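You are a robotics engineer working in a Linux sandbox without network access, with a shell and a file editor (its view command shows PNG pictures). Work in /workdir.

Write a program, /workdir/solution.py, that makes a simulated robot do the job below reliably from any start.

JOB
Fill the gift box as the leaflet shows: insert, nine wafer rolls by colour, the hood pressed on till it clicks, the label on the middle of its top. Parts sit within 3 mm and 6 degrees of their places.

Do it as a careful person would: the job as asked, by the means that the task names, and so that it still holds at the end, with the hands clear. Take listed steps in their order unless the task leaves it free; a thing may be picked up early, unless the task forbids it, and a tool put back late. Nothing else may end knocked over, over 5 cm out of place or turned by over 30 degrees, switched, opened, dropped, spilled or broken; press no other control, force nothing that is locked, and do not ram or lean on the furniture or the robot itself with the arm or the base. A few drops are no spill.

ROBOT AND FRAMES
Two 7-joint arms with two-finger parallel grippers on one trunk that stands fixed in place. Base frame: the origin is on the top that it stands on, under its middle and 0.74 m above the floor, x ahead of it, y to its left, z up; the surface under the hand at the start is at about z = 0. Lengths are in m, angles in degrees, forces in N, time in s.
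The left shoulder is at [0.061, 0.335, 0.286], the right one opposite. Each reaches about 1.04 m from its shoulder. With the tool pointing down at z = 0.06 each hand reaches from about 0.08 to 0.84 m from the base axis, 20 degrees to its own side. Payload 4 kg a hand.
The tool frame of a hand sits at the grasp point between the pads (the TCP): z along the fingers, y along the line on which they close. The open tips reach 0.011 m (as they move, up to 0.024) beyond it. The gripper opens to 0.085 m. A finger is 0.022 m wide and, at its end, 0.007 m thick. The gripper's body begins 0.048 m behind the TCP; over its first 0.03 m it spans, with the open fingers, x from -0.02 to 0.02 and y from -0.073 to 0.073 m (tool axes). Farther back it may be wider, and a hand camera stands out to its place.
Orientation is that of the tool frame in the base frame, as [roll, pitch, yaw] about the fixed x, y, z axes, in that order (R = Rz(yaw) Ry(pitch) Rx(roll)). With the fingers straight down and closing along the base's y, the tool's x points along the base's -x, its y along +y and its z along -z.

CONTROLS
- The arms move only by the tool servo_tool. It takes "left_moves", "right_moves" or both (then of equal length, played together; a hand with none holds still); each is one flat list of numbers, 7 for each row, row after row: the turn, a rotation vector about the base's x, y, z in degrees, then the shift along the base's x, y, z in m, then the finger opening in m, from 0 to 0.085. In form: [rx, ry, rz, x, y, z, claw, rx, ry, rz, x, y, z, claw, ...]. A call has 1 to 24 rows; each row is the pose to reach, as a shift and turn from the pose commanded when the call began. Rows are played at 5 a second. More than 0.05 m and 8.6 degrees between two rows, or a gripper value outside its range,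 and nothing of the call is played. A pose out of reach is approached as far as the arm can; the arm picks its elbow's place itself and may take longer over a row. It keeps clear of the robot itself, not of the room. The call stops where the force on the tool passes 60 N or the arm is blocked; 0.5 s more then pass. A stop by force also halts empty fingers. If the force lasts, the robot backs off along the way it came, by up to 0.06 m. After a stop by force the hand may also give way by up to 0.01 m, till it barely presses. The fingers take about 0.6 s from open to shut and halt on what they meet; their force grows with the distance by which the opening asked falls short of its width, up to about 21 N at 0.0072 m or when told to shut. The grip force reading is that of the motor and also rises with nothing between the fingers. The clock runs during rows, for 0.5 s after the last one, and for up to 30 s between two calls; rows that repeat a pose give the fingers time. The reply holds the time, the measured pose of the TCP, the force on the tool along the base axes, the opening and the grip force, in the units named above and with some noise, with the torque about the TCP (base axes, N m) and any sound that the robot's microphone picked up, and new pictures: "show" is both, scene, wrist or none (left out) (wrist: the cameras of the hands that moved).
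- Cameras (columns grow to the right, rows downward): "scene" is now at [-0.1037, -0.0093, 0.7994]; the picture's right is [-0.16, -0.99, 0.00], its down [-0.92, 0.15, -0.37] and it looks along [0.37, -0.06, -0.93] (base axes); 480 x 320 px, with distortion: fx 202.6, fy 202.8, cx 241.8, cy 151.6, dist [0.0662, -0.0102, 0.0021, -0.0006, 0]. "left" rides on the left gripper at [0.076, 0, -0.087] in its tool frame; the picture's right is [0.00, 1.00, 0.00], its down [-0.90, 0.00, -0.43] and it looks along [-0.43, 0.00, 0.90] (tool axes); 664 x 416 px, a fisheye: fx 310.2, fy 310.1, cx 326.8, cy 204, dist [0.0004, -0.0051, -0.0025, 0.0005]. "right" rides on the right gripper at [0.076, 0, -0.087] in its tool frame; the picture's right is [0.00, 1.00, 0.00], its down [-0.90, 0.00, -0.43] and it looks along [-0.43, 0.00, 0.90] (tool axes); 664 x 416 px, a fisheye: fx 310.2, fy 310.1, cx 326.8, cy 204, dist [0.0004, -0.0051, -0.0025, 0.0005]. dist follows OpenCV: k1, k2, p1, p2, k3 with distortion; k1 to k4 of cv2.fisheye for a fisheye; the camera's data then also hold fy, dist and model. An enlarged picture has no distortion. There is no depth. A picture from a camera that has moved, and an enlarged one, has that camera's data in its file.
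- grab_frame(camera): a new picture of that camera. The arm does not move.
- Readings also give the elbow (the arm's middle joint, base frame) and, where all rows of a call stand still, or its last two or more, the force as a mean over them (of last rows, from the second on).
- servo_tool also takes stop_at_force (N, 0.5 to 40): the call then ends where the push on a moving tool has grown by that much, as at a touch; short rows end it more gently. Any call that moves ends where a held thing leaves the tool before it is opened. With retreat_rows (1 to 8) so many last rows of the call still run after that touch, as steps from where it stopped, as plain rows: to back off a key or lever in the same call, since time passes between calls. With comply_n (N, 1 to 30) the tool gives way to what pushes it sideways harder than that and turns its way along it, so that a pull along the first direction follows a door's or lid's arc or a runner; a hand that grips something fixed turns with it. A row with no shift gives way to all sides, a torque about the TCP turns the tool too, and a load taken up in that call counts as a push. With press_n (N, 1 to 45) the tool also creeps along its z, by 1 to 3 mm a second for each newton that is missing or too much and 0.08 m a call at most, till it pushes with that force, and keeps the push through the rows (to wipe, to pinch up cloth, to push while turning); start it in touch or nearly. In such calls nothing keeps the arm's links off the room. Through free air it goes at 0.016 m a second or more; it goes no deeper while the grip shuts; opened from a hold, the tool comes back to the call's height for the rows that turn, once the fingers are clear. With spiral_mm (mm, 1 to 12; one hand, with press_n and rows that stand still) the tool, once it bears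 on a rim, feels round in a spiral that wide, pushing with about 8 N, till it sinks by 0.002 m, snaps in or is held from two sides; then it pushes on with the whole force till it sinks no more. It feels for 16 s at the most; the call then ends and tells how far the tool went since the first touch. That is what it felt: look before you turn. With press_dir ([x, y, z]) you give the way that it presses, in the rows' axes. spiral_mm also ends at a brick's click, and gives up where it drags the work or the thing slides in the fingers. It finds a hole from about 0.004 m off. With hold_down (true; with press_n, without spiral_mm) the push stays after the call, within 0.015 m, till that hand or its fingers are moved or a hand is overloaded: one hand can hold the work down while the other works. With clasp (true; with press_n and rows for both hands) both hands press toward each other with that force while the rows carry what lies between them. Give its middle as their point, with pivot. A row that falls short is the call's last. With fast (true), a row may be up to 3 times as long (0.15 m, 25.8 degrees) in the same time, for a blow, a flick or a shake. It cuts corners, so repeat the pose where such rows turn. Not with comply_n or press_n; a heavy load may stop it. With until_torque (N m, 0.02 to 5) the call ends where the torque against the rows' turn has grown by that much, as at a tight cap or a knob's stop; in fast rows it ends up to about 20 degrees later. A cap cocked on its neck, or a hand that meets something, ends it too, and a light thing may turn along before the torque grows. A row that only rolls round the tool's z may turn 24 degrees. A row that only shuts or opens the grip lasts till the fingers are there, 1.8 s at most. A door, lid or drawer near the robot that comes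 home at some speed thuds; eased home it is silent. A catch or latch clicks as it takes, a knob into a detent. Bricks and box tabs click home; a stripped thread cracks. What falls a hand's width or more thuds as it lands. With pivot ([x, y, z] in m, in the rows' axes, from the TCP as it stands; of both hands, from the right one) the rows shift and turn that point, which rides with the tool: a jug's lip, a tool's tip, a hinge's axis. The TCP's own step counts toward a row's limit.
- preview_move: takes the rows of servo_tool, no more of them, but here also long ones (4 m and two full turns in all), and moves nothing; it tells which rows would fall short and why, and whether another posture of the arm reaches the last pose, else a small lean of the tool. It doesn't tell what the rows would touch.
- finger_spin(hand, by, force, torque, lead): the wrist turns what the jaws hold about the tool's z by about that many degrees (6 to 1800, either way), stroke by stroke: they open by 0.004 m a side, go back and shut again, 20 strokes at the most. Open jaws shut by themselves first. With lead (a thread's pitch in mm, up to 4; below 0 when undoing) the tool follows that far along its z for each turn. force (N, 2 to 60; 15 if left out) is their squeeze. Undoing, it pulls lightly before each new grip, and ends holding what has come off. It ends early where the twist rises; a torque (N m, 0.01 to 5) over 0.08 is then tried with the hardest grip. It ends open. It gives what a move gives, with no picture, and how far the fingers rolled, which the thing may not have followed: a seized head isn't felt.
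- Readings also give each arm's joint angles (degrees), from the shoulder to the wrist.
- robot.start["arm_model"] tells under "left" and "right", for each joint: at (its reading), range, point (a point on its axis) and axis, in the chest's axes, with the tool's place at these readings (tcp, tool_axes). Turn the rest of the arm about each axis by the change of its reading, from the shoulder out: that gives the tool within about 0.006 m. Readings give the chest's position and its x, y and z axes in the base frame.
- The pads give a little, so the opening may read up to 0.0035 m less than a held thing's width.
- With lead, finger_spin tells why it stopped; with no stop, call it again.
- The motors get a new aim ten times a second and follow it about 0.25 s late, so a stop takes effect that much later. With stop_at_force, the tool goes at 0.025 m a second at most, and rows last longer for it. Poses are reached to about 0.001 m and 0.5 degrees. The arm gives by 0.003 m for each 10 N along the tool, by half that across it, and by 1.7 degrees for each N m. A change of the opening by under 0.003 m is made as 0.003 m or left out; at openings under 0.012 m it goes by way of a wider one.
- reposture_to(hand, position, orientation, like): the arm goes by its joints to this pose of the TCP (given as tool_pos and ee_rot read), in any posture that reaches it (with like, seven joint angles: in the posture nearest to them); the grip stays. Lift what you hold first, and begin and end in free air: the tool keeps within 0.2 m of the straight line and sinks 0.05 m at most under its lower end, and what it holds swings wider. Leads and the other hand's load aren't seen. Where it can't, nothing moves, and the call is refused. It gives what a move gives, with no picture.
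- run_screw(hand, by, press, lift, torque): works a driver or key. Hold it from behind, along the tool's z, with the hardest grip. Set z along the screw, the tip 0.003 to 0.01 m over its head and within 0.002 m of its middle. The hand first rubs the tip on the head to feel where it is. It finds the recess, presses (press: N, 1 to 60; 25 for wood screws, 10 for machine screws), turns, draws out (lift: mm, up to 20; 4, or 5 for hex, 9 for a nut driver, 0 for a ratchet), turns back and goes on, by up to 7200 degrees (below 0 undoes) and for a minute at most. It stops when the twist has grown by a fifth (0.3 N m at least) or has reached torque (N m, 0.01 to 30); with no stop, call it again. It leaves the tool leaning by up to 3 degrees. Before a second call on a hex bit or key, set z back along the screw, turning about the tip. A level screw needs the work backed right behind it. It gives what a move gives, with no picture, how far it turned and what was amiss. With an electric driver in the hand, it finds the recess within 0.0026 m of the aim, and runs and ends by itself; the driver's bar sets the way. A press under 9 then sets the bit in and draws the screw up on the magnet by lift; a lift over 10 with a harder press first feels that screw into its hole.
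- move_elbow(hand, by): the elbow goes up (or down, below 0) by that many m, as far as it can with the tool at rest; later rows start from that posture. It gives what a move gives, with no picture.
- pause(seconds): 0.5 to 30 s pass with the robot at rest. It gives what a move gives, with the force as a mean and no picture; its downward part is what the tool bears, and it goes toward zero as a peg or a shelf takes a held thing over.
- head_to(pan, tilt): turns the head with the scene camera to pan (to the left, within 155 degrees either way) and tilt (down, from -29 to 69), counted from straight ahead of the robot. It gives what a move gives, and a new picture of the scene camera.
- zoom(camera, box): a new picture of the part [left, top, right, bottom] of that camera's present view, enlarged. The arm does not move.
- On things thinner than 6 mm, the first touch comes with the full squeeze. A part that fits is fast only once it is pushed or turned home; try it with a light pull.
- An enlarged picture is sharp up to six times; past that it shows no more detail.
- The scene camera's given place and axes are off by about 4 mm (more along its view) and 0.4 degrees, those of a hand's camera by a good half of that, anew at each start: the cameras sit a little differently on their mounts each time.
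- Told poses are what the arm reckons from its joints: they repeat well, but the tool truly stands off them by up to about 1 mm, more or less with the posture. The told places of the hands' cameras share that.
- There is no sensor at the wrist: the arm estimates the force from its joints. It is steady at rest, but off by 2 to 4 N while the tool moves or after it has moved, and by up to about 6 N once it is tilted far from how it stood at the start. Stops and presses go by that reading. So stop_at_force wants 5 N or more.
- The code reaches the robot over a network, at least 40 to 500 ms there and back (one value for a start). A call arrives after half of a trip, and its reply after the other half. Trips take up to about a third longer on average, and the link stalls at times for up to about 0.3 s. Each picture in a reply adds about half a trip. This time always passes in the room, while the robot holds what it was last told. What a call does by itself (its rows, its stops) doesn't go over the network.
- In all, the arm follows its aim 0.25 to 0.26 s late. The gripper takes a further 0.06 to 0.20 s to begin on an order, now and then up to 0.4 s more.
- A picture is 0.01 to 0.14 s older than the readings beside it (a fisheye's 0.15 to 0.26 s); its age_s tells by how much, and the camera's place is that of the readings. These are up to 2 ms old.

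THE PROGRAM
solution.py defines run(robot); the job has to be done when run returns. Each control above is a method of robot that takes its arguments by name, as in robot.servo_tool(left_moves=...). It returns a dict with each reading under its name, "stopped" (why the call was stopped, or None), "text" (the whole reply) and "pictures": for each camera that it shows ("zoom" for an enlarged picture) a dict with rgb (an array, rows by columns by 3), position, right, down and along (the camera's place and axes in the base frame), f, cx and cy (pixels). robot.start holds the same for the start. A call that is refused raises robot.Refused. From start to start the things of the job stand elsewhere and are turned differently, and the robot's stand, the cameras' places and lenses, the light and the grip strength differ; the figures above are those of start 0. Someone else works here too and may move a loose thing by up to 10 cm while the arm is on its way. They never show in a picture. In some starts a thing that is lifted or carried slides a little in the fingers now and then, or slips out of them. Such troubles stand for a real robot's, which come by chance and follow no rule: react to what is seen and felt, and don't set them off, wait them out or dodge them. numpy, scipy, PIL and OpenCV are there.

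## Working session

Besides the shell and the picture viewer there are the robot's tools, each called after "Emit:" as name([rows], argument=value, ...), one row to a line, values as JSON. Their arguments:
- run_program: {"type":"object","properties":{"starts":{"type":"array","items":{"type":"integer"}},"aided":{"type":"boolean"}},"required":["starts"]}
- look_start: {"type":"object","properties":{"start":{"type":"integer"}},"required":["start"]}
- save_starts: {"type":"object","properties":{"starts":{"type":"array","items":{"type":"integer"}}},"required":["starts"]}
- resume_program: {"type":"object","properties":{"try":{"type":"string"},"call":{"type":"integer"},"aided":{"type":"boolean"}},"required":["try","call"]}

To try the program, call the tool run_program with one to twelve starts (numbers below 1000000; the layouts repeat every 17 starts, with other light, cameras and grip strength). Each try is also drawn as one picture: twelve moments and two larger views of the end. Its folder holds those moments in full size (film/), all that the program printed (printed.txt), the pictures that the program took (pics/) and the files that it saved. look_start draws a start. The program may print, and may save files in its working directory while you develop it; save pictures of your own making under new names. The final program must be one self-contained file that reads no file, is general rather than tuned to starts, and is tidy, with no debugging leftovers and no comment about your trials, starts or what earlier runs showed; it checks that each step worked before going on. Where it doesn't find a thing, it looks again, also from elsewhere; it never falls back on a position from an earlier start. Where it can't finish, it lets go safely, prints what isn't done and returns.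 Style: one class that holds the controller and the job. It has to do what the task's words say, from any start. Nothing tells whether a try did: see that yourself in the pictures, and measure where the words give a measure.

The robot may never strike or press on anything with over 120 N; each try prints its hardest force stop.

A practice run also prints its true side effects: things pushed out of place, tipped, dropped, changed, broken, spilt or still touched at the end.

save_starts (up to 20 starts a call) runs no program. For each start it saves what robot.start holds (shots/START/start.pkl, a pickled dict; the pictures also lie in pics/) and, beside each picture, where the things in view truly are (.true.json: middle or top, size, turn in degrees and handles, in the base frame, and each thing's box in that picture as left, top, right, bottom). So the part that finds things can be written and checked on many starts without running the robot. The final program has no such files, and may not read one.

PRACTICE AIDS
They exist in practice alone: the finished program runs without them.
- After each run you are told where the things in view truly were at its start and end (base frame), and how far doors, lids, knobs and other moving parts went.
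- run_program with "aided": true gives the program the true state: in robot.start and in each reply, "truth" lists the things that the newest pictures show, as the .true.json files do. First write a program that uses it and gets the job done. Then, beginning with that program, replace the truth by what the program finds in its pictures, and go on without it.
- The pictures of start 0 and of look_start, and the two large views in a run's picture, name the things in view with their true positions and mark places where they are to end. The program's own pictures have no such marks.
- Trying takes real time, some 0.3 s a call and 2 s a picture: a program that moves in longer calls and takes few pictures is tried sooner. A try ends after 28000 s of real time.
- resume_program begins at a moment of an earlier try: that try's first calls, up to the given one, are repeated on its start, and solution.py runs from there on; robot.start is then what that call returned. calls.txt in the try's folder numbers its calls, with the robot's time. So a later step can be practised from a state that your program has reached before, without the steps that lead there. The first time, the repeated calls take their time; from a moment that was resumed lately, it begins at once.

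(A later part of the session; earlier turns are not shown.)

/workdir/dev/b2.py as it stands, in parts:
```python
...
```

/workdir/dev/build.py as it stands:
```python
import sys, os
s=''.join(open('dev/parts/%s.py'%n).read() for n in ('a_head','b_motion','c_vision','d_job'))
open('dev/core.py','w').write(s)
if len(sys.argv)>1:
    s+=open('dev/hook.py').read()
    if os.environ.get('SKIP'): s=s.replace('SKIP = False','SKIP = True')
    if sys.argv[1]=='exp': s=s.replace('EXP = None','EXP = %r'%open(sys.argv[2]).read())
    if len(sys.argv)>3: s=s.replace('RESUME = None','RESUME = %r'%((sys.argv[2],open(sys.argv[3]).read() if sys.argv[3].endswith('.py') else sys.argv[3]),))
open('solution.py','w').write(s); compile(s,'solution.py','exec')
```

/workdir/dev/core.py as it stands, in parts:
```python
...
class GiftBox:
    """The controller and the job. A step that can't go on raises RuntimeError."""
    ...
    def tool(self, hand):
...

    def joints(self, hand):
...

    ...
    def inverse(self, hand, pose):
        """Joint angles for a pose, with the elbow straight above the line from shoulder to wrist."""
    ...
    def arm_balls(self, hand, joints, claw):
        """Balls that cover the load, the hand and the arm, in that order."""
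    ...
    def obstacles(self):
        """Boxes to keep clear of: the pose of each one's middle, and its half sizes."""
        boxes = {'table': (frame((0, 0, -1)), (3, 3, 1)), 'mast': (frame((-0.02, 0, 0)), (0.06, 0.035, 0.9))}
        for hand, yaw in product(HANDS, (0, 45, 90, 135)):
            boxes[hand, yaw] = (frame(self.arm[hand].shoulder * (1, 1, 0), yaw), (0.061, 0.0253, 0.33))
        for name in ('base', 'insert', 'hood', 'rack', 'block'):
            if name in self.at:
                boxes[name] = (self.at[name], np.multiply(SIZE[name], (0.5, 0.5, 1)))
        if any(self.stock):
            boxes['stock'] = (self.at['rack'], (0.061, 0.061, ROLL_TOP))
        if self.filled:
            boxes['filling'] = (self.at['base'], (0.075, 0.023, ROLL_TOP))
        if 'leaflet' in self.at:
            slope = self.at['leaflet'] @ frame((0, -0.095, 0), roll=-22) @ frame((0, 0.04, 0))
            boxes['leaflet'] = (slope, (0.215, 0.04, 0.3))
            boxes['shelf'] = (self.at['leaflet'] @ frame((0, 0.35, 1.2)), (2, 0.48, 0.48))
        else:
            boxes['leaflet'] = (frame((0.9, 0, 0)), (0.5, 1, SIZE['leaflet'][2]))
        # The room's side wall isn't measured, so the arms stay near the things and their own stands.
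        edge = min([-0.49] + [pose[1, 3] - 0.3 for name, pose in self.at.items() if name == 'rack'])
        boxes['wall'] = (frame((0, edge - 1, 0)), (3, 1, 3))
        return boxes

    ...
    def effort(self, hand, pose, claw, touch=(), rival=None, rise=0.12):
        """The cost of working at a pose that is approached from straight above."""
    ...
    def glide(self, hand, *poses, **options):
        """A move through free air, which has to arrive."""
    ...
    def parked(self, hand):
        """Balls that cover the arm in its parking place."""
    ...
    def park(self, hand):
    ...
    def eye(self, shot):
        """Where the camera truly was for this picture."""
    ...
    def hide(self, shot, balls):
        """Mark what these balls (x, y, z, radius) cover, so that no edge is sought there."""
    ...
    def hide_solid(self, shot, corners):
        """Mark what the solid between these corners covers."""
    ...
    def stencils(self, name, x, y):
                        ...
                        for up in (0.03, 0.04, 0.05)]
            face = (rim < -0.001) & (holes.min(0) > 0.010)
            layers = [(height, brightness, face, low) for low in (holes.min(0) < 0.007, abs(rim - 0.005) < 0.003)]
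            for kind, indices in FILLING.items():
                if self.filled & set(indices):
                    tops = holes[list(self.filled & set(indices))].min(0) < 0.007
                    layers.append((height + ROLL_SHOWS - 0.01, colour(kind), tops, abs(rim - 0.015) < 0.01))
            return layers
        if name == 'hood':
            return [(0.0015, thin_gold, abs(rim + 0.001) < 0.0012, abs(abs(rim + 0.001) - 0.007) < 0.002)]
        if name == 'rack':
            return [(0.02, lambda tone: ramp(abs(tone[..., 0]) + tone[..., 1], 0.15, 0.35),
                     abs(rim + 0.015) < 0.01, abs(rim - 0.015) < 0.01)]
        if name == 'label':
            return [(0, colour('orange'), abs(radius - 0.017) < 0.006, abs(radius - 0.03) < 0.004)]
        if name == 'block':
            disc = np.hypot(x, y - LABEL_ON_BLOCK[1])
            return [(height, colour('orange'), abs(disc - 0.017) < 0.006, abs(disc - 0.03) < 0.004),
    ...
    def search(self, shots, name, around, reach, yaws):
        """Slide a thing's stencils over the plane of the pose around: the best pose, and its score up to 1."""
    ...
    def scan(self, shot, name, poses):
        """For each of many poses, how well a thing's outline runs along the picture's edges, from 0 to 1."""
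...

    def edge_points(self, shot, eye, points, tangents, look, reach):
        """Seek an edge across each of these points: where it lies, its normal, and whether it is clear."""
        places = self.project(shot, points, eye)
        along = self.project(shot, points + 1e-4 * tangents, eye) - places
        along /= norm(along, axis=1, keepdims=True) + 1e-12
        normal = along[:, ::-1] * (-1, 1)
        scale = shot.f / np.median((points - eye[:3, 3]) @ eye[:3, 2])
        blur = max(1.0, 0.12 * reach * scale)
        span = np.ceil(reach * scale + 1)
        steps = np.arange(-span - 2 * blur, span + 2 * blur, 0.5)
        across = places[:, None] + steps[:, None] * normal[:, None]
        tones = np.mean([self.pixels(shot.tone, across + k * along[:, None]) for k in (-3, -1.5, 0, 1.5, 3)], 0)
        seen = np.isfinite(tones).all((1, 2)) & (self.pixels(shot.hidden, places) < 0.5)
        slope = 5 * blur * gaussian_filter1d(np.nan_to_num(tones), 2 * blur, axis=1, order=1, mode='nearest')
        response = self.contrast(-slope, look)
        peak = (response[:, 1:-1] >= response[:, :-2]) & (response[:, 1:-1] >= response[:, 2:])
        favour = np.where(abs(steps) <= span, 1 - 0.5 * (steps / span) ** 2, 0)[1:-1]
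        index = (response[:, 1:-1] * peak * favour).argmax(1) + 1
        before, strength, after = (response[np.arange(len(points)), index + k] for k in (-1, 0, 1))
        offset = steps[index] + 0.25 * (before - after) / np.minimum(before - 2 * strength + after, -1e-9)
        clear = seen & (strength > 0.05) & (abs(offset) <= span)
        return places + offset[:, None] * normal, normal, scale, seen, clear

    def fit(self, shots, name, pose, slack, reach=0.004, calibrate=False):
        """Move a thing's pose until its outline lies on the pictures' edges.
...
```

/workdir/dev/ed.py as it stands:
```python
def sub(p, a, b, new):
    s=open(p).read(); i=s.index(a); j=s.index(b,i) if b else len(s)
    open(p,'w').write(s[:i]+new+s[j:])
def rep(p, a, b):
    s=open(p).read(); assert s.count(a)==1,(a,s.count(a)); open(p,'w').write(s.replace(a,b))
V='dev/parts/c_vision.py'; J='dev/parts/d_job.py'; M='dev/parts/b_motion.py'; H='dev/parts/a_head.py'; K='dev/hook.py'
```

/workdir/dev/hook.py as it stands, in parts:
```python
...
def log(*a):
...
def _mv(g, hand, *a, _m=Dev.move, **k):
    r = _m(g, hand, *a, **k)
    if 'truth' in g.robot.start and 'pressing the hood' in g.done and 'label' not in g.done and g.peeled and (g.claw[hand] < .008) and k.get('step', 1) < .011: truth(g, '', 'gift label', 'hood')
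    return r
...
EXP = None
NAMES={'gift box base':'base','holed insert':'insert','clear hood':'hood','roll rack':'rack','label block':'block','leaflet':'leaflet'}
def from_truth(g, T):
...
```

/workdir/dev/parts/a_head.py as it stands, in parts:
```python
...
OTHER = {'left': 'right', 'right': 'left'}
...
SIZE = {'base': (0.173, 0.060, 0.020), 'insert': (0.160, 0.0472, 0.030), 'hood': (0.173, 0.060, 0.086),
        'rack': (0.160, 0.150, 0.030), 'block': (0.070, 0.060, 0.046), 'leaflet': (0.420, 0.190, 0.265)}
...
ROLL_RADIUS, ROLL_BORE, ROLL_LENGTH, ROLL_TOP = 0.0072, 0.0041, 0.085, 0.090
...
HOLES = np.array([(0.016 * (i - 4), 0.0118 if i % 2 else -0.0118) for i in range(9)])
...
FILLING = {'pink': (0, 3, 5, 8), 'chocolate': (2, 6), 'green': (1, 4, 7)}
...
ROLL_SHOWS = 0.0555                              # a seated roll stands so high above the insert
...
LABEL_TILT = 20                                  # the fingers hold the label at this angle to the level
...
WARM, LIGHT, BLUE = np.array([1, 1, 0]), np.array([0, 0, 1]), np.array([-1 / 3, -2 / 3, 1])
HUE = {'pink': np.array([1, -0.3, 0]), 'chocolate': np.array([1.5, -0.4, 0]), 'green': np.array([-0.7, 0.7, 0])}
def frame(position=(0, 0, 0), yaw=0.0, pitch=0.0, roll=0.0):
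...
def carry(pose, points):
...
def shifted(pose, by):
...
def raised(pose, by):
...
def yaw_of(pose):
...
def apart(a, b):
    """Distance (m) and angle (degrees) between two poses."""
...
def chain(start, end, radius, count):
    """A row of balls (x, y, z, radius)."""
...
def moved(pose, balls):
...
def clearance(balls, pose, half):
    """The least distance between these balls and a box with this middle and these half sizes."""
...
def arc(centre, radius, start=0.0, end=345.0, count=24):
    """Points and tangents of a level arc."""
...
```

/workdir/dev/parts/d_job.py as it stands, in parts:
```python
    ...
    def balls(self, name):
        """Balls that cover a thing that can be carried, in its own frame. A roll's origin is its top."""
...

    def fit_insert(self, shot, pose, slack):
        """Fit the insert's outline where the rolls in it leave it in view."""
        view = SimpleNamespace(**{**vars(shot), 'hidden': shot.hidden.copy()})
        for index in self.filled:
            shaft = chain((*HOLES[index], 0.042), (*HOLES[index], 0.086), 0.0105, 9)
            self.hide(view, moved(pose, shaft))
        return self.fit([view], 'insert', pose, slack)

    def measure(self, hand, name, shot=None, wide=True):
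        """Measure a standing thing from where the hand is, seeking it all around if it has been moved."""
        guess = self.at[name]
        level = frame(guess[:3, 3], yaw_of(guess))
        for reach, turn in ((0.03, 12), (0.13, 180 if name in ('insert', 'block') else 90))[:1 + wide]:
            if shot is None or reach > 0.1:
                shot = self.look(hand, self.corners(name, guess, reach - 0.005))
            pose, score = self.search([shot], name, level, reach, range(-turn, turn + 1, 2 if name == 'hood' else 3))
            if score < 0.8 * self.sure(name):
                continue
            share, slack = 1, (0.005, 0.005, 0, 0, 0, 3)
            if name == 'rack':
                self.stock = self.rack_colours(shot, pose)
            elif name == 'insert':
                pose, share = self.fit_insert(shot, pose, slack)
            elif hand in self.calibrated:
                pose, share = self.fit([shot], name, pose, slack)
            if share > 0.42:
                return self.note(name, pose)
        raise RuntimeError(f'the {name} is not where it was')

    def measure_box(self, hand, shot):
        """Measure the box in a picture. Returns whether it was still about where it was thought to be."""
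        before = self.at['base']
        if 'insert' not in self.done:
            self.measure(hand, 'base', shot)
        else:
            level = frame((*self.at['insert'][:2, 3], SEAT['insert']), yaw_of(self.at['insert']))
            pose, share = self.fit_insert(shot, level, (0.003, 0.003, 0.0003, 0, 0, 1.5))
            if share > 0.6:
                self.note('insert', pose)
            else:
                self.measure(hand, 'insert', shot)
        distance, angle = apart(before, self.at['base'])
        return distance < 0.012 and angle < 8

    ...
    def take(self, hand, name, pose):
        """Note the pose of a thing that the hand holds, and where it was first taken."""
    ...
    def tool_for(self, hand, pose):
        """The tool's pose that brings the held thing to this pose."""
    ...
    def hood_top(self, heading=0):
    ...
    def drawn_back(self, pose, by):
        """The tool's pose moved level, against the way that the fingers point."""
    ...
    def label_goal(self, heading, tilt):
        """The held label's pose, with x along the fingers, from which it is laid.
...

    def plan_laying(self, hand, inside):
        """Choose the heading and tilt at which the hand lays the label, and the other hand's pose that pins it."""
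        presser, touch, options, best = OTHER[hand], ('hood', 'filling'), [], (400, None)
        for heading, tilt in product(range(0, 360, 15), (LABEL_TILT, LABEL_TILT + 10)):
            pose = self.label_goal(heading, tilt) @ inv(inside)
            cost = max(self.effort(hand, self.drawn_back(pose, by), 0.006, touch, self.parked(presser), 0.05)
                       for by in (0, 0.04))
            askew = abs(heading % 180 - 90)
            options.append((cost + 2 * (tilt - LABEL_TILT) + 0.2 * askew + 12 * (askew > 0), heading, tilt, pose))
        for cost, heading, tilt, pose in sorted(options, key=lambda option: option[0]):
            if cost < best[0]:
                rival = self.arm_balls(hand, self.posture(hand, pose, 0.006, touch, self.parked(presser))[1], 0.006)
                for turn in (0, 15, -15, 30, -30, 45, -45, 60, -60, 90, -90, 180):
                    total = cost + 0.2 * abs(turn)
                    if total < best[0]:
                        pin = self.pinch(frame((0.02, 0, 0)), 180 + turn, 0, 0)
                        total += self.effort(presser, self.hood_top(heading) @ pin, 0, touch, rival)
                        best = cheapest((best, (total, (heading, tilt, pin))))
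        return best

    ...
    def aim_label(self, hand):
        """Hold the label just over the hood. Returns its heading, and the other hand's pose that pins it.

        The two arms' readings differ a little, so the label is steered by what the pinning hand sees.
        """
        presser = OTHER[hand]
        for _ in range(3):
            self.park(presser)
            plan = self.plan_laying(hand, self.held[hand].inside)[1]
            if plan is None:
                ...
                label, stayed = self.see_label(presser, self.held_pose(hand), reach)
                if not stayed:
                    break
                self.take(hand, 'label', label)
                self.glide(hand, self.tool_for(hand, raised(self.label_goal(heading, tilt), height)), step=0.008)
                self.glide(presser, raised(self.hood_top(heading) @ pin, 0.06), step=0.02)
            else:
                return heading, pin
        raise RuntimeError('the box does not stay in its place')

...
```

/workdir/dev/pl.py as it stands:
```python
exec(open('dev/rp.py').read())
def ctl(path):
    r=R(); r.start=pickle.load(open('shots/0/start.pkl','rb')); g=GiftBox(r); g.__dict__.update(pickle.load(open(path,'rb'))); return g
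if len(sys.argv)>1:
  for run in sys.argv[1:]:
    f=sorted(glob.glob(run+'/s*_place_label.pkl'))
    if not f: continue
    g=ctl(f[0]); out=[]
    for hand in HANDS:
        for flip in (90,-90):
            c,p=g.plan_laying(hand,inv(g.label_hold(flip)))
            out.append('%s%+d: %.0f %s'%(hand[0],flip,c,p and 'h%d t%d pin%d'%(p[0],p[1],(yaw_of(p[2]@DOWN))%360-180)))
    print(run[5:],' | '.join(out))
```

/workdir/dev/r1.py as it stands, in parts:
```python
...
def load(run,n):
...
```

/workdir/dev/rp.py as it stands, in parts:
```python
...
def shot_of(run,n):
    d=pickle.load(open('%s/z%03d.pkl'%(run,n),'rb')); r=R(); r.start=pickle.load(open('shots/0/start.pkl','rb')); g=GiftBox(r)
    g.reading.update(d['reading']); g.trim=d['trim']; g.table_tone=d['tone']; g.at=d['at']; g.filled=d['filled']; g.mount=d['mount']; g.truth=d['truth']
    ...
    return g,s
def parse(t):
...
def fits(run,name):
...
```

```bash
cd /workdir && cat > dev/b1.py <<'EOF'
import sys; ARG=sys.argv[1:]; sys.argv=sys.argv[:1]
exec(open('dev/rp.py').read())
old_outline=GiftBox.outline
def outline(s,name,eye):
    if name not in('tops','tops+'): return old_outline(s,name,eye)
    out=[]
    for kind,idx in FILLING.items():
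        for i in idx:
            top=np.r_[HOLES[i],SIZE['insert'][2]+ROLL_SHOWS]; facing=np.degrees(np.arctan2(*(eye-top)[1::-1]))
            out+=[(*arc(top,ROLL_BORE,330,0,12),LIGHT),(*arc(top,ROLL_RADIUS,facing+90,facing+270,10),HUE[kind])]
    return out
GiftBox.outline=outline
def tops(g,s,pose,reach=.006):
    for step,n,yaws in((.001,int(reach/.001),(-2,-1,0,1,2)),(.00025,4,(-.6,-.3,0,.3,.6))):
        st=np.arange(-n,n+1)*step
        poses=np.array([shifted(pose@frame(yaw=y),(0,0,0)) for y in yaws])
        sh=np.tile(np.eye(4),(len(st)**2,1,1)); sh[:,:2,3]=list(product(st,st))
        poses=(sh[:,None]@poses).reshape(-1,4,4); sc=g.scan(s,'tops',poses); pose=poses[sc.argmax()]
        if step==.001: far=norm(poses[:,:2,3]-pose[:2,3],axis=1)>.003; second=sc[far].max()
    return pose,sc.max(),second
res=[]
for run in sorted(sum((glob.glob(a) for a in ARG),[])):
    if not os.path.exists(run+'/end.pkl'): continue
    d={t['name']:t for t in pickle.load(open(run+'/end.pkl','rb'))}
    F={}; L={}
    for n,_,sh,p,p0 in fits(run,'insert'): F.setdefault(n,[]).append((sh,p,p0))
    for n,_,sh,p,p0 in fits(run,'label'):
        if sh>L.get(n,(0,))[0]: L[n]=(sh,p)
    out=[]
    for n in F:
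        if not os.path.exists('%s/z%03d.pkl'%(run,n)): continue
        g,s=shot_of(run,n)
        if 'hood' not in g.done or s.camera=='scene': continue
        if n in L: g.hide_solid(s,carry(L[n][1],g.balls('label')[:,:3]*1.25))
        elif 'label' in g.done: g.hide_solid(s,carry(g.hood_top(),g.balls('label')[:,:3]*1.4))
        t=time.time(); p,sc,sec=tops(g,s,F[n][0][2]); t=time.time()-t
        sh,po,_=F[n][-1]; e=carry(inv(po),p[:3,3])[:2]*1000
        txt='%d:%.2f/%.2f o%.2f %.1f,%.1f'%(n,sc,sec,sh,*e)
        row=[sc,sec,sh,*e,*[np.nan]*4]
        if n in L and L[n][1][2,3]<.1 and 'gift label' in d and d['gift label']['centre'][2]<.1 and 'holed insert' in d:
            tr=np.subtract(d['gift label']['centre'],d['holed insert']['centre'])[:2]
            row[5:]=[*((L[n][1]-po)[:2,3]-tr)*1000,*((L[n][1]-p)[:2,3]-tr)*1000]
        res.append(row); out.append(txt)
    if len(ARG)<3: print(run[5:],' | '.join(out))
res=np.array(res); print(len(res),'t',t); print('score pct',np.percentile(res[:,0],(0,2,10,50)),'second',np.percentile(res[:,1],(50,90,100)),'margin',np.percentile(res[:,0]-res[:,1],(0,2,10,50)))
ok=res[:,2]>.7; print('diff vs old (good old)',res[ok,3:5].mean(0),res[ok,3:5].std(0),abs(res[ok,3:5]).max(0))
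m=np.isfinite(res[:,5]); print(m.sum(),'label err old rms',np.sqrt((res[m,5:7]**2).sum(1).mean()),norm(res[m,5:7],axis=1).max(),'new',np.sqrt((res[m,7:9]**2).sum(1).mean()),norm(res[m,7:9],axis=1).max())
EOF
sed -i '1a import os' dev/b1.py; python dev/b1.py 'runs/051_*'; python dev/b1.py 'runs/050_*' 'runs/048_*' 'runs/042_*'
```

```text
051_start37 309:0.48/0.20 o0.89 -1.2,-0.3 | 354:0.42/0.19 o0.63 -0.6,-2.7 | 358:0.34/0.18 o0.22 -0.4,-5.0 | 359:0.16/0.13 o0.38 -4.9,-1.4 | 378:0.21/0.19 o0.70 0.1,1.9 | 382:0.41/0.19 o0.79 -0.9,0.8 | 398:0.43/0.20 o0.82 -0.8,0.5 | 405:0.41/0.19 o0.73 -0.6,0.5 | 424:0.41/0.21 o0.73 -0.7,0.3 | 426:0.43/0.24 o0.74 -0.5,0.3
051_start48 294:0.51/0.21 o0.97 -0.0,0.3 | 341:0.48/0.23 o0.83 0.3,0.5 | 345:0.28/0.16 o0.82 0.5,0.5 | 361:0.31/0.21 o0.86 0.4,0.3 | 368:0.42/0.21 o0.80 -0.0,0.2 | 387:0.42/0.20 o0.85 0.2,0.1 | 389:0.42/0.20 o0.87 0.0,0.1
051_start49 294:0.57/0.13 o0.77 0.6,0.2 | 342:0.49/0.15 o0.88 -0.0,-0.6 | 346:0.43/0.16 o0.89 0.1,-0.9 | 362:0.47/0.22 o0.90 0.1,-0.5 | 369:0.39/0.14 o0.78 0.0,-0.4 | 388:0.40/0.15 o0.84 0.0,-0.3 | 390:0.38/0.14 o0.81 -0.0,-0.7
051_start50 298:0.57/0.25 o0.84 -0.5,-0.2 | 351:0.39/0.19 o0.93 -0.3,0.8 | 355:0.35/0.19 o0.92 -0.3,0.4 | 371:0.35/0.21 o0.95 -0.5,0.4 | 378:0.38/0.18 o0.85 -0.3,0.4 | 397:0.39/0.18 o0.87 -0.4,0.3 | 399:0.38/0.20 o0.88 -0.2,0.3
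051_start51 294:0.56/0.24 o0.92 -0.6,0.8 | 344:0.49/0.22 o0.92 -0.6,-0.7 | 348:0.48/0.20 o0.98 -0.6,-0.8 | 364:0.50/0.19 o0.98 -0.5,-0.6 | 371:0.46/0.18 o0.81 -0.7,-0.5 | 390:0.45/0.17 o0.86 -0.7,-0.5 | 392:0.48/0.20 o0.83 -1.0,-0.4
051_start52 300:0.53/0.18 o1.00 0.4,0.1 | 347:0.50/0.19 o0.90 0.4,-0.3 | 351:0.39/0.16 o0.94 0.2,-0.8 | 367:0.43/0.16 o0.83 0.4,-0.5 | 374:0.35/0.17 o0.45 0.0,1.5 | 393:0.34/0.14 o0.76 0.0,1.3 | 395:0.35/0.17 o0.64 0.3,1.3
051_start53 310:0.46/0.18 o0.73 -0.5,0.2 | 356:0.57/0.22 o0.92 -0.2,0.4 | 360:0.39/0.17 o0.79 -0.3,0.5 | 376:0.42/0.18 o0.84 -0.1,0.2 | 383:0.43/0.20 o0.81 -0.5,0.1 | 402:0.43/0.18 o0.83 -0.4,0.2 | 404:0.44/0.21 o0.90 -0.5,0.2
051_start54 301:0.53/0.15 o0.91 0.1,-0.9 | 346:0.37/0.18 o0.74 0.1,-2.4 | 350:0.31/0.18 o0.20 0.9,-4.0 | 351:0.16/0.13 o0.23 4.7,-1.2 | 370:0.26/0.18 o0.38 0.4,-7.4 | 371:0.30/0.14 o0.38 0.1,-9.7 | 389:0.20/0.15 o0.38 1.0,-9.9 | 390:0.30/0.14 o0.32 0.1,-9.7 | 408:0.20/0.17 o0.37 1.2,-9.4 | 409:0.31/0.16 o0.37 0.1,-9.7 | 427:0.26/0.17 o0.38 0.6,-7.3 | 428:0.32/0.14 o0.39 0.2,-9.8
051_start55 295:0.57/0.21 o0.78 -0.4,-0.4 | 344:0.46/0.21 o0.77 -0.0,0.6 | 348:0.32/0.17 o0.80 -0.0,0.4 | 364:0.36/0.18 o0.79 0.2,0.4 | 371:0.33/0.16 o0.72 -0.4,0.3 | 390:0.35/0.18 o0.40 0.1,-9.1 | 391:0.23/0.12 o0.34 -0.2,-8.9 | 405:0.28/0.18 o0.75 -0.1,0.1 | 407:0.27/0.19 o0.68 -0.5,0.3
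051_start56 296:0.44/0.22 o0.97 -0.1,-0.6 | 345:0.41/0.25 o0.91 -0.2,-0.4 | 349:0.39/0.24 o0.86 -0.3,-0.4 | 365:0.41/0.21 o0.88 -0.2,-0.4 | 372:0.39/0.17 o0.80 -0.1,-0.1 | 391:0.39/0.18 o0.72 -0.3,-0.2 | 393:0.37/0.19 o0.79 -0.1,-0.1
051_start57 314:0.40/0.19 o0.94 -0.0,-0.4 | 361:0.47/0.20 o0.74 0.6,-0.6 | 365:0.28/0.13 o0.83 0.7,-0.2 | 381:0.33/0.16 o0.85 0.4,0.1 | 388:0.33/0.17 o0.72 0.4,-0.2 | 407:0.34/0.15 o0.68 0.4,-0.3 | 409:0.34/0.15 o0.76 0.2,-0.2
051_start58 294:0.56/0.25 o0.86 -0.4,0.0 | 341:0.51/0.21 o0.66 -0.3,0.1 | 345:0.39/0.18 o0.76 -0.2,0.5 | 361:0.43/0.20 o0.67 -0.2,0.3 | 368:0.49/0.21 o0.77 -0.1,0.1 | 387:0.49/0.18 o0.69 -0.2,0.2 | 389:0.50/0.20 o0.76 -0.1,0.3
94 t 0.041858673095703125
score pct [0.162 0.197 0.277 0.399] second [0.183 0.219 0.25 ] margin [0.011 0.031 0.103 0.215]
diff vs old (good old) [-0.158 -0.036] [0.393 0.55 ] [1.195 2.4  ]
22 label err old rms 0.7985782821535233 2.059126028197397 new 0.9346897792071859 2.075582353970911
226 t 0.04262113571166992
score pct [0.038 0.101 0.3   0.415] second [0.181 0.228 0.279] margin [0.005 0.024 0.133 0.234]
diff vs old (good old) [-0.06  -0.074] [0.345 0.508] [1.162 3.824]
69 label err old rms 6.223902033430402 51.20205074018029 new 6.398057122277486 51.20449284629793
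```

```bash
cd /workdir && sed -e 's/reach=.006/reach=.012/; s/(-2,-1,0,1,2)/(-4,-3,-2,-1,0,1,2,3,4)/' -e "s/    if len(ARG)<3: print(run\[5:\],' | '.join(out))/    [print(run[5:],o) for o,r in zip(out,res[-len(out):]) if r[0]-r[1]<.09 or (r[2]>.6 and np.hypot(*r[3:5])>1.6)]/" -e "s/m=np.isfinite(res\[:,5\])/m=(abs(res[:,5:7]).max(1)<5)/" dev/b1.py > dev/b2.py; python dev/b2.py 'runs/051_*' 'runs/050_*' 'runs/048_*' 'runs/042_*'
```

```text
042_start35 399:0.20/0.12 o0.46 -0.2,2.0
042_start35 416:0.33/0.19 o0.65 -0.3,1.7
048_start1032 493:0.10/0.08 o0.09 -10.1,6.5
048_start1032 509:0.14/0.11 o0.18 0.7,0.6
048_start1032 525:0.13/0.11 o0.20 0.5,0.9
048_start1032 539:0.27/0.21 o0.23 -0.4,12.5
048_start1032 540:0.15/0.10 o0.05 5.2,-4.2
048_start1032 555:0.16/0.10 o0.12 3.6,-2.8
050_start37 511:0.26/0.20 o0.57 -0.6,-6.5
050_start42 384:0.41/0.17 o0.61 -0.3,1.7
051_start37 354:0.42/0.20 o0.63 -0.6,-2.7
051_start37 359:0.24/0.20 o0.38 0.2,-13.0
051_start48 345:0.28/0.21 o0.82 0.5,0.5
051_start54 346:0.37/0.19 o0.74 0.1,-2.4
051_start54 351:0.23/0.19 o0.23 8.6,-13.4
051_start54 371:0.30/0.23 o0.38 0.1,-9.7
051_start54 390:0.30/0.22 o0.32 0.1,-9.7
051_start54 409:0.31/0.22 o0.37 0.1,-9.7
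051_start55 391:0.23/0.16 o0.34 -0.2,-8.9
051_start55 405:0.28/0.20 o0.75 -0.1,0.1
051_start55 407:0.27/0.21 o0.68 -0.5,0.3
320 t 0.150986909866333
score pct [0.096 0.227 0.307 0.413] second [0.212 0.248 0.281] margin [0.018 0.056 0.114 0.202]
diff vs old (good old) [-0.09  -0.058] [0.357 0.464] [1.195 2.4  ]
90 label err old rms 0.8513388149131831 2.193171219946136 new 0.9164054951705567 2.524884718422213
```

```bash
cd /workdir && cat > /tmp/e3.py <<'EOF'
exec(open('dev/ed.py').read())
rep(V, """        if name == 'hood':
            return [(*edge, WARM) for inset""", """        if name == 'filling':
            edges = []
            for colour, index in ((colour, index) for colour in FILLING for index in FILLING[colour]):
                top = np.r_[HOLES[index], SIZE['insert'][2] + ROLL_SHOWS]
                away = np.degrees(np.arctan2(*(top - eye)[1::-1]))
                edges += [(*arc(top, ROLL_BORE, 330, 0, 12), LIGHT),
                          (*arc(top, ROLL_RADIUS, away - 90, away + 90, 10), HUE[colour])]
            return edges
        if name == 'hood':
            return [(*edge, WARM) for inset""")
rep(V, """    def edge_points(self""", """    def scan_level(self, shot, name, pose, reach, turn):
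        \"\"\"Scan level shifts and turns of a pose, coarsely and then finely. Returns the best pose and its score.\"\"\"
        for steps, yaws in ((np.arange(-reach, reach + 1e-6, 0.001), np.arange(-turn, turn + 0.1)),
                            (np.linspace(-0.001, 0.001, 9), np.linspace(-0.6, 0.6, 5))):
            poses = np.tile([pose @ frame(yaw=yaw) for yaw in yaws], (len(steps) ** 2, 1, 1))
            poses[:, :2, 3] += np.repeat(list(product(steps, steps)), len(yaws), 0)
            scores = self.scan(shot, name, poses)
            pose = poses[scores.argmax()]
        return pose, scores.max()

    def edge_points(self""")
sub(J, "    def fit_insert(self", "    def measure(self", '''    def fit_insert(self, shot, pose, slack):
        """Fit the insert's outline where the rolls in it leave it in view.

        That outline is faint under the hood, so a full insert is first told by the tops of its rolls.
        """
        full = len(self.filled) == len(HOLES)
        if full:
            pose, score = self.scan_level(shot, 'filling', pose, 3 * slack[0], slack[5] + 1)
        view = SimpleNamespace(**{**vars(shot), 'hidden': shot.hidden.copy()})
        for index in self.filled:
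            shaft = chain((*HOLES[index], 0.042), (*HOLES[index], 0.086), 0.0105, 9)
            self.hide(view, moved(pose, shaft))
        fitted, share = self.fit([view], 'insert', pose, slack, 0.0015 if full else 0.004)
        return (fitted if share > 0.7 else pose, 2.4 * score) if full else (fitted, share)

''')
EOF
python /tmp/e3.py && python dev/build.py && cat > dev/b3.py <<'EOF'
import os, sys; ARG=sys.argv[1:]; sys.argv=sys.argv[:1]
exec(open('dev/rp.py').read())
res=[]; rng=np.random.default_rng(0)
for run in sorted(sum((glob.glob(a) for a in ARG),[])):
    if '048_start1032' in run: continue
    F={}; L={}
    for n,_,sh,p,p0 in fits(run,'insert'): F.setdefault(n,[]).append((sh,p,p0))
    for n,_,sh,p,p0 in fits(run,'label'):
        if sh>L.get(n,(0,))[0]: L[n]=(sh,p)
    for n in F:
        if not os.path.exists('%s/z%03d.pkl'%(run,n)): continue
        g,s=shot_of(run,n)
        if len(g.filled)<9 or s.camera=='scene' or 'green rolls' not in g.done: continue
        if n in L: g.hide_solid(s,carry(L[n][1],g.balls('label')[:,:3]*1.25))
        elif 'label' in g.done: g.hide_solid(s,carry(g.hood_top(),g.balls('label')[:,:3]*1.4))
        sh,po,_=F[n][-1]; prior=g.at['insert']; level=frame((*prior[:2,3],.004),yaw_of(prior))
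        p,q=g.fit_insert(s,level,(0.003,0.003,0.0003,0,0,1.5))
        p1,sc=g.search([s],'insert',level,.03,range(-12,13,3)); p2,q2=g.fit_insert(s,p1,(0.005,0.005,0,0,0,3))
        row=['hood' in g.done,q,sh,apart(p,po)[0]*1000,sc,q2,apart(p,p2)[0]*1000,apart(p,p1)[0]*1000]; res.append(row)
        if q<.6 or sh>.7 and row[3]>1 or row[6]>1 or sc<.4: print(run[5:],n,np.round(row,2))
res=np.array(res)
for h in (0,1): r=res[res[:,0]==h]; print(h,len(r),'\n',np.percentile(r[:,1:],(0,5,50,95,100),axis=0))
EOF
python dev/b3.py 'runs/051_*' 'runs/050_*' 'runs/048_*'
```

```text
048_start1008 396 [1.   0.69 0.74 0.05 0.38 0.45 0.19 3.03]
048_start1008 413 [1.   0.75 0.73 0.11 0.38 0.48 0.15 3.02]
050_start1008 369 [1.   0.75 0.76 0.05 0.39 0.5  0.14 3.31]
050_start1008 386 [1.   0.78 0.72 0.72 0.41 0.56 3.68 8.39]
050_start1094 409 [1.   1.1  0.75 1.43 0.71 1.1  0.04 3.77]
050_start37 443 [1.   0.5  0.76 3.1  0.58 1.26 3.49 0.29]
050_start37 477 [1.   0.52 0.27 1.13 0.59 1.25 3.01 1.86]
050_start37 478 [1.   0.37 0.52 3.87 0.59 0.8  4.   2.22]
051_start37 358 [1.   0.81 0.22 5.55 0.66 0.81 1.06 6.31]
051_start37 359 [ 1.    0.53  0.38 11.38  0.7   0.58  1.65 10.46]
051_start52 393 [1.   0.81 0.76 1.34 0.47 0.8  0.11 1.95]
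051_start54 346 [1.   0.89 0.74 2.4  0.76 0.89 0.31 4.27]
051_start54 351 [ 1.    0.53  0.23 14.88  0.68  0.54  1.45 11.77]
051_start54 371 [ 1.    0.55  0.38 10.06  0.93  0.72  0.34  6.1 ]
051_start54 390 [ 1.    0.55  0.32 10.71  0.92  0.72  0.95  6.99]
051_start54 409 [ 1.    0.57  0.37 10.66  0.92  0.74  0.84  6.6 ]
051_start55 391 [1.   0.54 0.34 8.65 0.57 0.54 0.1  4.83]
0 70 
 [[1.167 0.62  0.018 0.786 1.17  0.    0.277]
 [1.29  0.684 0.031 0.823 1.294 0.052 0.519]
 [1.928 0.895 0.061 0.968 1.931 0.205 2.259]
 [2.322 1.    0.669 1.    2.324 0.634 3.767]
 [2.394 1.    1.315 1.    2.394 0.92  4.686]]
1 239 
 [[ 0.368  0.2    0.006  0.38   0.417  0.007  0.289]
 [ 0.633  0.38   0.028  0.465  0.562  0.03   1.858]
 [ 1.011  0.81   0.06   0.66   0.998  0.144  4.523]
 [ 1.328  0.941  6.73   0.789  1.326  0.498  7.558]
 [ 1.857  1.    14.883  0.989  1.861  4.    11.767]]
```

```bash
cd /workdir && sed -i "s/3 \* slack\[0\], slack\[5\] + 1)/3 * slack[0], 2 * slack[5] + 1)/" dev/parts/d_job.py && python dev/build.py && python - <<'EOF'
import pickle,glob
last=None
for f in sorted(glob.glob('runs/051_start37/z*.pkl')):
    T=pickle.load(open(f,'rb'))['truth'] or []
    l=[(t['centre'],t['yaw']) for t in T if t['name']=='leaflet']
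    if l: 
        if l!=last: print(prev if last else '',f,l)
        last=l; prev=f
EOF
grep -n "search leaflet" runs/051_start37/log.txt runs/051_start54/log.txt
```

```text
 runs/051_start37/z009.pkl [([0.521, -0.157, 0.133], -85.0)]
runs/051_start37/z382.pkl runs/051_start37/z398.pkl [([0.531, -0.158, 0.133], -87.0)]
runs/051_start37/log.txt:24:  z17 search leaflet 0.52 [535.0 -160.0 0.0|0.0 0.0 -84.0]
runs/051_start54/log.txt:24:  z17 search leaflet 0.50 [525.0 -150.0 0.0|0.0 0.0 -84.0]
```

```bash
cd /workdir && sed -n '/#382 \|z382 search label/,/z398/p' runs/051_start37/log.txt | grep -v "err \|fit \|search " | cut -c1-170; grep -n "^  #36[0-9]\|^  #37[0-9]\|^  #38[01]" runs/051_start37/log.txt | cut -c1-150
```

```text
  #383 784s ser l [238.3, -57.7, 118.6] [-109.6, 0.0, 118.5] F [-1.6, -2.3, 3.5] g 0.3 29.8   ['the left wrist leant on something, up to 5 N']
  T  label [209, -75, 105] yaw 121.0 tilt 21 z [97, 114] |  hood [213, -73, 53] yaw -91.0 tilt 0 z [10, 96]
  #385 785s ser r [195.6, -82.0, 179.8] [-180.0, -0.1, -151.1] F [-0.8, 0.5, 0.4] g 0.0 29.5   
  #386 788s ser r [195.9, -82.0, 127.8] [-180.0, -0.1, -151.1] F [-3.3, -0.5, 0.4] g 0.0 29.6   
  T  label [209, -75, 105] yaw 121.0 tilt 23 z [96, 114] |  hood [213, -73, 53] yaw -91.0 tilt 0 z [10, 96]
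  #388 791s ser r [195.7, -81.3, 120.3] [179.9, 0.0, -151.1] F [-4.5, -2.3, 10.7] g 0.0 26.9 {'press_n': 10, 'hold_down': True, 'press_dir': [0, 0, -1]}  ['right_still pr
  #389 792s ser l [238.3, -57.5, 121.8] [-109.6, 0.2, 118.5] F [-0.6, -0.2, 3.7] g 6.0 0.0   ['right_still pressing with: 10']
  #390 794s ser l [250.9, -50.5, 121.6] [-109.6, 0.1, 118.5] F [-1.0, -1.6, 1.8] g 6.0 0.0   ['right_still pressing with: 10', 'the left wrist leant on something, up to 5
  T  label [213, -72, 97] yaw 121.0 tilt 4 z [96, 99] |  hood [213, -73, 53] yaw -91.0 tilt 0 z [10, 96]
  #392 797s ser l [274.1, -37.6, 125.2] [-109.6, 0.1, 118.5] F [-2.0, -1.3, 1.1] g 6.0 0.2   ['right_still pressing with: 10']
  T  label [213, -72, 97] yaw 121.0 tilt 3 z [96, 98] |  hood [214, -73, 53] yaw -91.0 tilt 0 z [10, 96]
  #394 800s ser r [195.8, -81.1, 151.6] [179.9, -0.1, -151.1] F [-1.3, -0.3, -0.3] g 0.0 29.8   
  T  label [213, -73, 96] yaw 121.0 tilt 0 z [96, 97] |  hood [213, -73, 53] yaw -91.0 tilt 0 z [10, 96]
  #396 802s ser l [273.9, -37.8, 125.3] [-109.6, 0.2, 118.5] F [-1.9, -1.4, 1.2] g 0.0 29.4   
  #397 804s ser r [195.3, -81.5, 185.1] [179.9, 0.0, -151.6] F [0.0, -1.9, -0.6] g 0.0 29.7   
689:  #361 728s ser l [230.4, -51.5, 162.7] [-109.9, 0.1, 133.6] F [-2.2, -2.1, 1.0] g 0.3 29.9   
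691:  #362 730s ser r [195.7, -86.6, 180.0] [-179.9, -0.1, -136.2] F [-0.9, -1.2, -1.4] g 12.1 0.1   
693:  #363 739s rep l [270.4, 510.0, 349.5] [179.9, -0.1, 40.1] F [-1.0, -0.5, 3.1] g 0.3 29.4 [-36, -4, 3, 103, 0, 81, 0]  
694:  #364 740s ser l [270.4, 509.8, 349.6] [179.9, 0.0, 40.1] F [-1.1, -0.6, 3.1] g 0.3 29.2   
696:  #365 749s rep r [320.0, -339.9, 350.1] [179.9, -0.2, 0.0] F [-0.6, 1.3, 0.5] g 12.1 0.2 [0, -7, 1, 105, 0, 81, 1]  
697:  #366 751s ser r [320.1, -339.8, 350.1] [179.9, 0.3, 0.0] F [-1.2, 0.6, 0.1] g 12.1 0.1   
705:  #373 764s rep l [234.2, -52.6, 162.6] [-110.4, -0.1, 124.8] F [-1.1, -2.0, 0.9] g 0.3 30.0 [27, 50, 0, 102, -56, 82, -113]  
706:  #374 766s ser l [235.1, -52.3, 163.0] [-109.7, 0.1, 125.3] F [-1.9, -1.3, 2.4] g 0.3 29.9   
708:  #375 767s ser r [320.0, -339.8, 350.1] [179.9, 0.3, 0.0] F [-1.1, 0.7, 0.3] g 0.0 29.6   
709:  #376 775s rep r [195.9, -81.5, 239.7] [-179.8, 0.1, -145.1] F [-0.3, -1.1, -1.8] g 0.0 29.9 [55, 1, -6, 118, 0, 60, 153]  
710:  #377 777s ser r [195.2, -81.6, 239.8] [179.8, -0.3, -145.2] F [0.1, -0.9, -1.5] g 0.0 29.9   
716:  #379 780s ser l [238.9, -57.5, 122.9] [-110.2, -0.1, 118.8] F [-1.6, -1.6, 1.6] g 0.3 29.4   
719:  #381 782s ser r [195.5, -82.0, 179.8] [-179.8, 0.3, -151.1] F [-0.7, 0.3, 0.4] g 0.0 29.5   
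```

```bash
cd /workdir && cat > /tmp/t3.py <<'EOF'
import os, sys; sys.argv=sys.argv[:1]
exec(open('dev/rp.py').read())
rows=[]
for run in sorted(glob.glob('runs/0[45][0128]_*')):
    if not os.path.exists(run+'/log.txt'): continue
    txt=open(run+'/log.txt').read(); m=re.search(r'z(\d+) search leaflet ([\d.]+) (\[.*?\])',txt)
    if not m: continue
    T=pickle.load(open('%s/z%03d.pkl'%(run,int(m[1])),'rb'))['truth'] or []
    l=[t for t in T if t['name']=='leaflet']
    if not l: continue
    e=inv(frame([*l[0]['centre'][:2],0],l[0]['yaw']))@parse(m[3]); k=int(run.split('start')[1])
    rows.append([k,k%17,float(m[2]),*e[:2,3]*1000,yaw_of(e)])
    for x in re.findall(r'#\d+ .*leant.*',txt): print(run,x[:8],x[-60:])
rows=np.array(rows); print(l[0]); print(rows[np.argsort(-np.hypot(rows[:,3],rows[:,4]))][:8]); print(rows[:,3:].mean(0),rows[:,3:].std(0),abs(rows[:,3:]).max(0))
EOF
python /tmp/t3.py; grep -l "leant" runs/0[45]*/log.txt
```

```text
runs/051_start37 #383 784  0.3 29.8   ['the left wrist leant on something, up to 5 N']
runs/051_start37 #390 794 g with: 10', 'the left wrist leant on something, up to 5 N']
{'name': 'leaflet', 'centre': [0.503, -0.075, 0.133], 'size': [0.42, 0.193, 0.265], 'yaw': -90.0, 'tilt': 0, 'foot_top_z': [0.0, 0.265]}
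[[  57.       6.       0.44     1.535   21.946   -1.   ]
 [  50.      16.       0.55     1.      17.       0.   ]
 [  37.       3.       0.51     4.209   13.685    1.   ]
 [  37.       3.       0.52     4.209   13.685    1.   ]
 [  37.       3.       0.52     4.209   13.685    1.   ]
 [  40.       6.       0.48     5.825   11.622   -1.   ]
 [1044.       7.       0.41   -10.       2.       0.   ]
 [1044.       7.       0.41   -10.       2.       0.   ]]
[-1.256  8.216 -0.067] [5.026 6.356 0.772] [10.    21.946  1.   ]
runs/051_start37/log.txt
```

```bash
cd /workdir && cat > /tmp/t4.py <<'EOF'
import os, sys; sys.argv=sys.argv[:1]
exec(open('dev/pl.py').read())
g=ctl(sorted(glob.glob('runs/051_start37/s*_place_label.pkl'))[-1])
for n in (378,382,398):
    d=pickle.load(open('runs/051_start37/z%03d.pkl'%n,'rb')); g.reading.update(d['reading'])
    q=g.joints('left'); 
    if n==382: q=min(g.inverse('left',raised(g.tool('left'),-.0043)),key=lambda a:abs(a-q).sum())
    b=g.arm_balls('left',q,0)
    for tag,L in (('est',frame((.535,-.160,0),-84)),('true',frame((.521,-.157,0),-85))):
        g.at['leaflet']=L; box=g.obstacles()['leaflet']; c=[clearance(x[None],*box) for x in b]; i=int(np.argmin(c))
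        print(n,tag,round(min(c),4),i-len(b),b[i],carry(inv(L),b[i,:3]))
EOF
python /tmp/t4.py
```

```text
378 est 0.0279 -11 [0.473 0.116 0.267 0.05 ] [-0.281 -0.032  0.267]
378 true 0.0196 -11 [0.473 0.116 0.267 0.05 ] [-0.276 -0.024  0.267]
382 est -0.0173 -11 [0.494 0.083 0.226 0.05 ] [-0.246 -0.015  0.226]
382 true -0.0236 -11 [0.494 0.083 0.226 0.05 ] [-0.241 -0.006  0.226]
398 est -0.0174 -13 [0.492 0.08  0.213 0.047] [-0.243 -0.018  0.213]
398 true -0.0232 -13 [0.492 0.08  0.213 0.047] [-0.239 -0.008  0.213]
```

```bash
cd /workdir && cat > /tmp/e4.py <<'EOF'
exec(open('dev/ed.py').read())
rep(M, "frame((0, -0.095, 0), roll=-22)", "frame((0, -0.107, 0), roll=-22)")
rep(M, "(slope, (0.215, 0.04, 0.3))", "(slope, (0.222, 0.04, 0.3))")
rep(J, "return distance < 0.012 and angle < 8", "return distance < 0.012 and angle < 4")
rep(J, """    def plan_laying(self""", '''    def laying_cost(self, hand, pose):
        """The cost of holding the label at this pose of the tool, and of drawing the fingers out from there."""
        rival = self.parked(OTHER[hand])
        return max(self.effort(hand, self.drawn_back(pose, by), 0.006, ('hood', 'filling'), rival, 0.05)
                   for by in (0, 0.04))

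    def plan_laying(self''')
rep(J, """            cost = max(self.effort(hand, self.drawn_back(pose, by), 0.006, touch, self.parked(presser), 0.05)
                       for by in (0, 0.04))
            askew = abs(heading % 180 - 90)
            options.append((cost + 2 * (tilt - LABEL_TILT) + 0.2 * askew + 12 * (askew > 0), heading, tilt, pose))
""", """            askew = abs(heading % 180 - 90)
            cost = self.laying_cost(hand, pose) + 2 * (tilt - LABEL_TILT) + 0.2 * askew + 12 * (askew > 0)
            options.append((cost, heading, tilt, pose))
""")
rep(J, """                if not stayed:
                    break
                self.take(hand, 'label', label)
                self.glide(hand, self.tool_for(hand, raised(self.label_goal(heading, tilt), height)), step=0.008)
""", """                self.take(hand, 'label', label)
                goal = self.tool_for(hand, self.label_goal(heading, tilt))
                if not stayed or self.laying_cost(hand, goal) > 400:
                    break
                self.glide(hand, raised(goal, height), step=0.008)
""")
rep(J, """        presser = OTHER[hand]
        for _ in range(3):
            self.park(presser)""", """        presser = OTHER[hand]
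        for _ in range(4):
            self.park(presser)""")
EOF
python /tmp/e4.py && python dev/build.py && cat dev/dry.sh && sed -n 1,200p dev/dry.py | head -80
```

```text
# dry.sh "args1" "args2": two rehearsal processes; prints only what is not plain OK
(timeout 3000 python dev/dry.py $1 > /tmp/a.txt 2>&1 & timeout 3000 python dev/dry.py $2 > /tmp/b.txt 2>&1; wait); cat /tmp/a.txt /tmp/b.txt | grep -vE "OK +[0-9]+s/" | sed 's/Trouble: //g' | cut -c1-260; echo "plain OK: $(cat /tmp/a.txt /tmp/b.txt | grep -cE 'OK +[0-9]+s/') of $(cat /tmp/a.txt /tmp/b.txt | wc -l)"
"""kinematic rehearsal of the whole job with perfect sight:  dry.py layouts... [J=jitter seed] """
exec(open('dev/sim.py').read())
import os
class Dry(GiftBox):
    def call(s, control, **k):
        if control=='reposture_to':
            h=k['hand']; s.t+=abs(s.joints(h)-k['like']).max()/20+1; setq(s,h,np.array(k['like'])); s.true[h]=s.tool(h)
        elif control=='servo_tool':
            h='left' if 'left_moves' in k else 'right'; rows=np.reshape(k[h+'_moves'],(-1,7)); start=s.tool(h); s.t+=.2*len(rows)+.7
            for r in rows:
                p=twist([0,0,0,*np.radians(r[:3])])@start; p[:3,3]=start[:3,3]+r[3:6]
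                if k.get('stop_at_force',0)>15: s.clicked=True; continue
                qs=s.inverse(h,p)
                if not qs: s.notes.add('noIK %s %s'%(h,s.where())); continue
                q=min(qs,key=lambda q:abs(q-s.joints(h)).sum())
                if abs(q-s.joints(h)).max()>60: s.notes.add('jump %s %s'%(h,s.where()))
                setq(s,h,q); s.reading[h+'_tool_pos']=list(p[:3,3]); s.reading[h+'_ee_rot']=list(Rotation.from_matrix(p[:3,:3]).as_euler('xyz',degrees=True))
                names=list(s.obstacles())+['rival']; gp=s.gaps(h,q,r[6],('table','base','insert','hood','block','stock','filling','rack'))
                if gp.min()<-.001:
                    key='%s %s %s'%(h[0],names[gp.argmin()],s.where()); s.hits[key]=min(s.hits.get(key,0),round(gp.min()*1000))
            s.reading[h+'_finger_gap']=rows[-1][6]
        return dict(stopped=None,text='',pictures={'scene':None})
    def where(s):
        f=sys._getframe(); out=[]
        while f: out.append(f.f_code.co_name); f=f.f_back
        return [n for n in out if n not in('where','call','move','glide','grip','go','rise','feel')][0]
    def unfold(s): parked(s); s.aim={h:s.tool(h)[:3,3] for h in HANDS}
    def look(s,*a): return None
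    def hide(s,*a): pass
    hide_solid=hide
    def survey(s):
        for h in HANDS: s.park(h)
        if not s.at: s.at=dict(s.world); s.stock=['pink','pink','green','pink','chocolate','green','pink','chocolate','green']
    def measure(s,*a,**k): pass
    def measure_box(s,*a): return True
    def fit(s,shots,name,pose,*a): return pose,1.
    def fit_insert(s,shot,pose,*a): return pose,1.
    def fit_held(s,*a): return True
    def holds(s,h): return bool(s.held[h])
    def roll_slide(s,*a): return 0
    def see_roll_top(s,h,c,place,r): return frame(place)
    def find_label(s,h,guess,*a): return guess,None
def jitter(g,W,seed):
    """someone moves one loose thing by up to 10 cm to a free place"""
    rng=np.random.default_rng(seed); name=rng.choice(['insert','hood','base','block'] if 'N' not in os.environ else [os.environ['N']]); g.at=dict(W)
    for _ in range(500):
        a=rng.uniform(0,6.28); d=rng.uniform(.04,.1); p=frame(W[name][:3,3]+(d*np.cos(a),d*np.sin(a),0),yaw_of(W[name])+rng.uniform(-15,15))
        b=moved(p,g.balls(name))
        if p[0,3]>.14 and min(clearance(b,*box) for n,box in g.obstacles().items() if n not in(name,'table'))>.015: W[name]=p; break
    g.at={}; return '%s %s'%(name,np.round(W[name][:2,3]*1000))
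if __name__=='__main__':
  import io, contextlib
  for a in sys.argv[1:]:
    i,_,seed=a.partition(':'); i=int(i); g0=layout(i); g=Dry(g0.robot); g.world=g0.at; g.t=0; g.notes=set(); g.hits={}; g.true={}; t=time.time()
    tag=jitter(g,g.world,int(seed)*17+i) if seed else ''
    out=io.StringIO()
    with contextlib.redirect_stdout(out): g.run()
    L=out.getvalue().splitlines(); print(a,tag,'OK' if 'filled' in L[-1] else 'FAIL '+L[-1][10:30],sorted(set(L[:-1])) or '',g.notes or '',g.hits or '','%ds/%ds'%(g.t,time.time()-t),flush=True)
```

```bash
cd /workdir && time bash dev/dry.sh "0 1 2 3 4 5 6 7" "8 9 10 11 12 13 14 15 16"
```

```text
plain OK: 17 of 17
real	2m49.672s
user	5m6.311s
sys	0m0.127s
```

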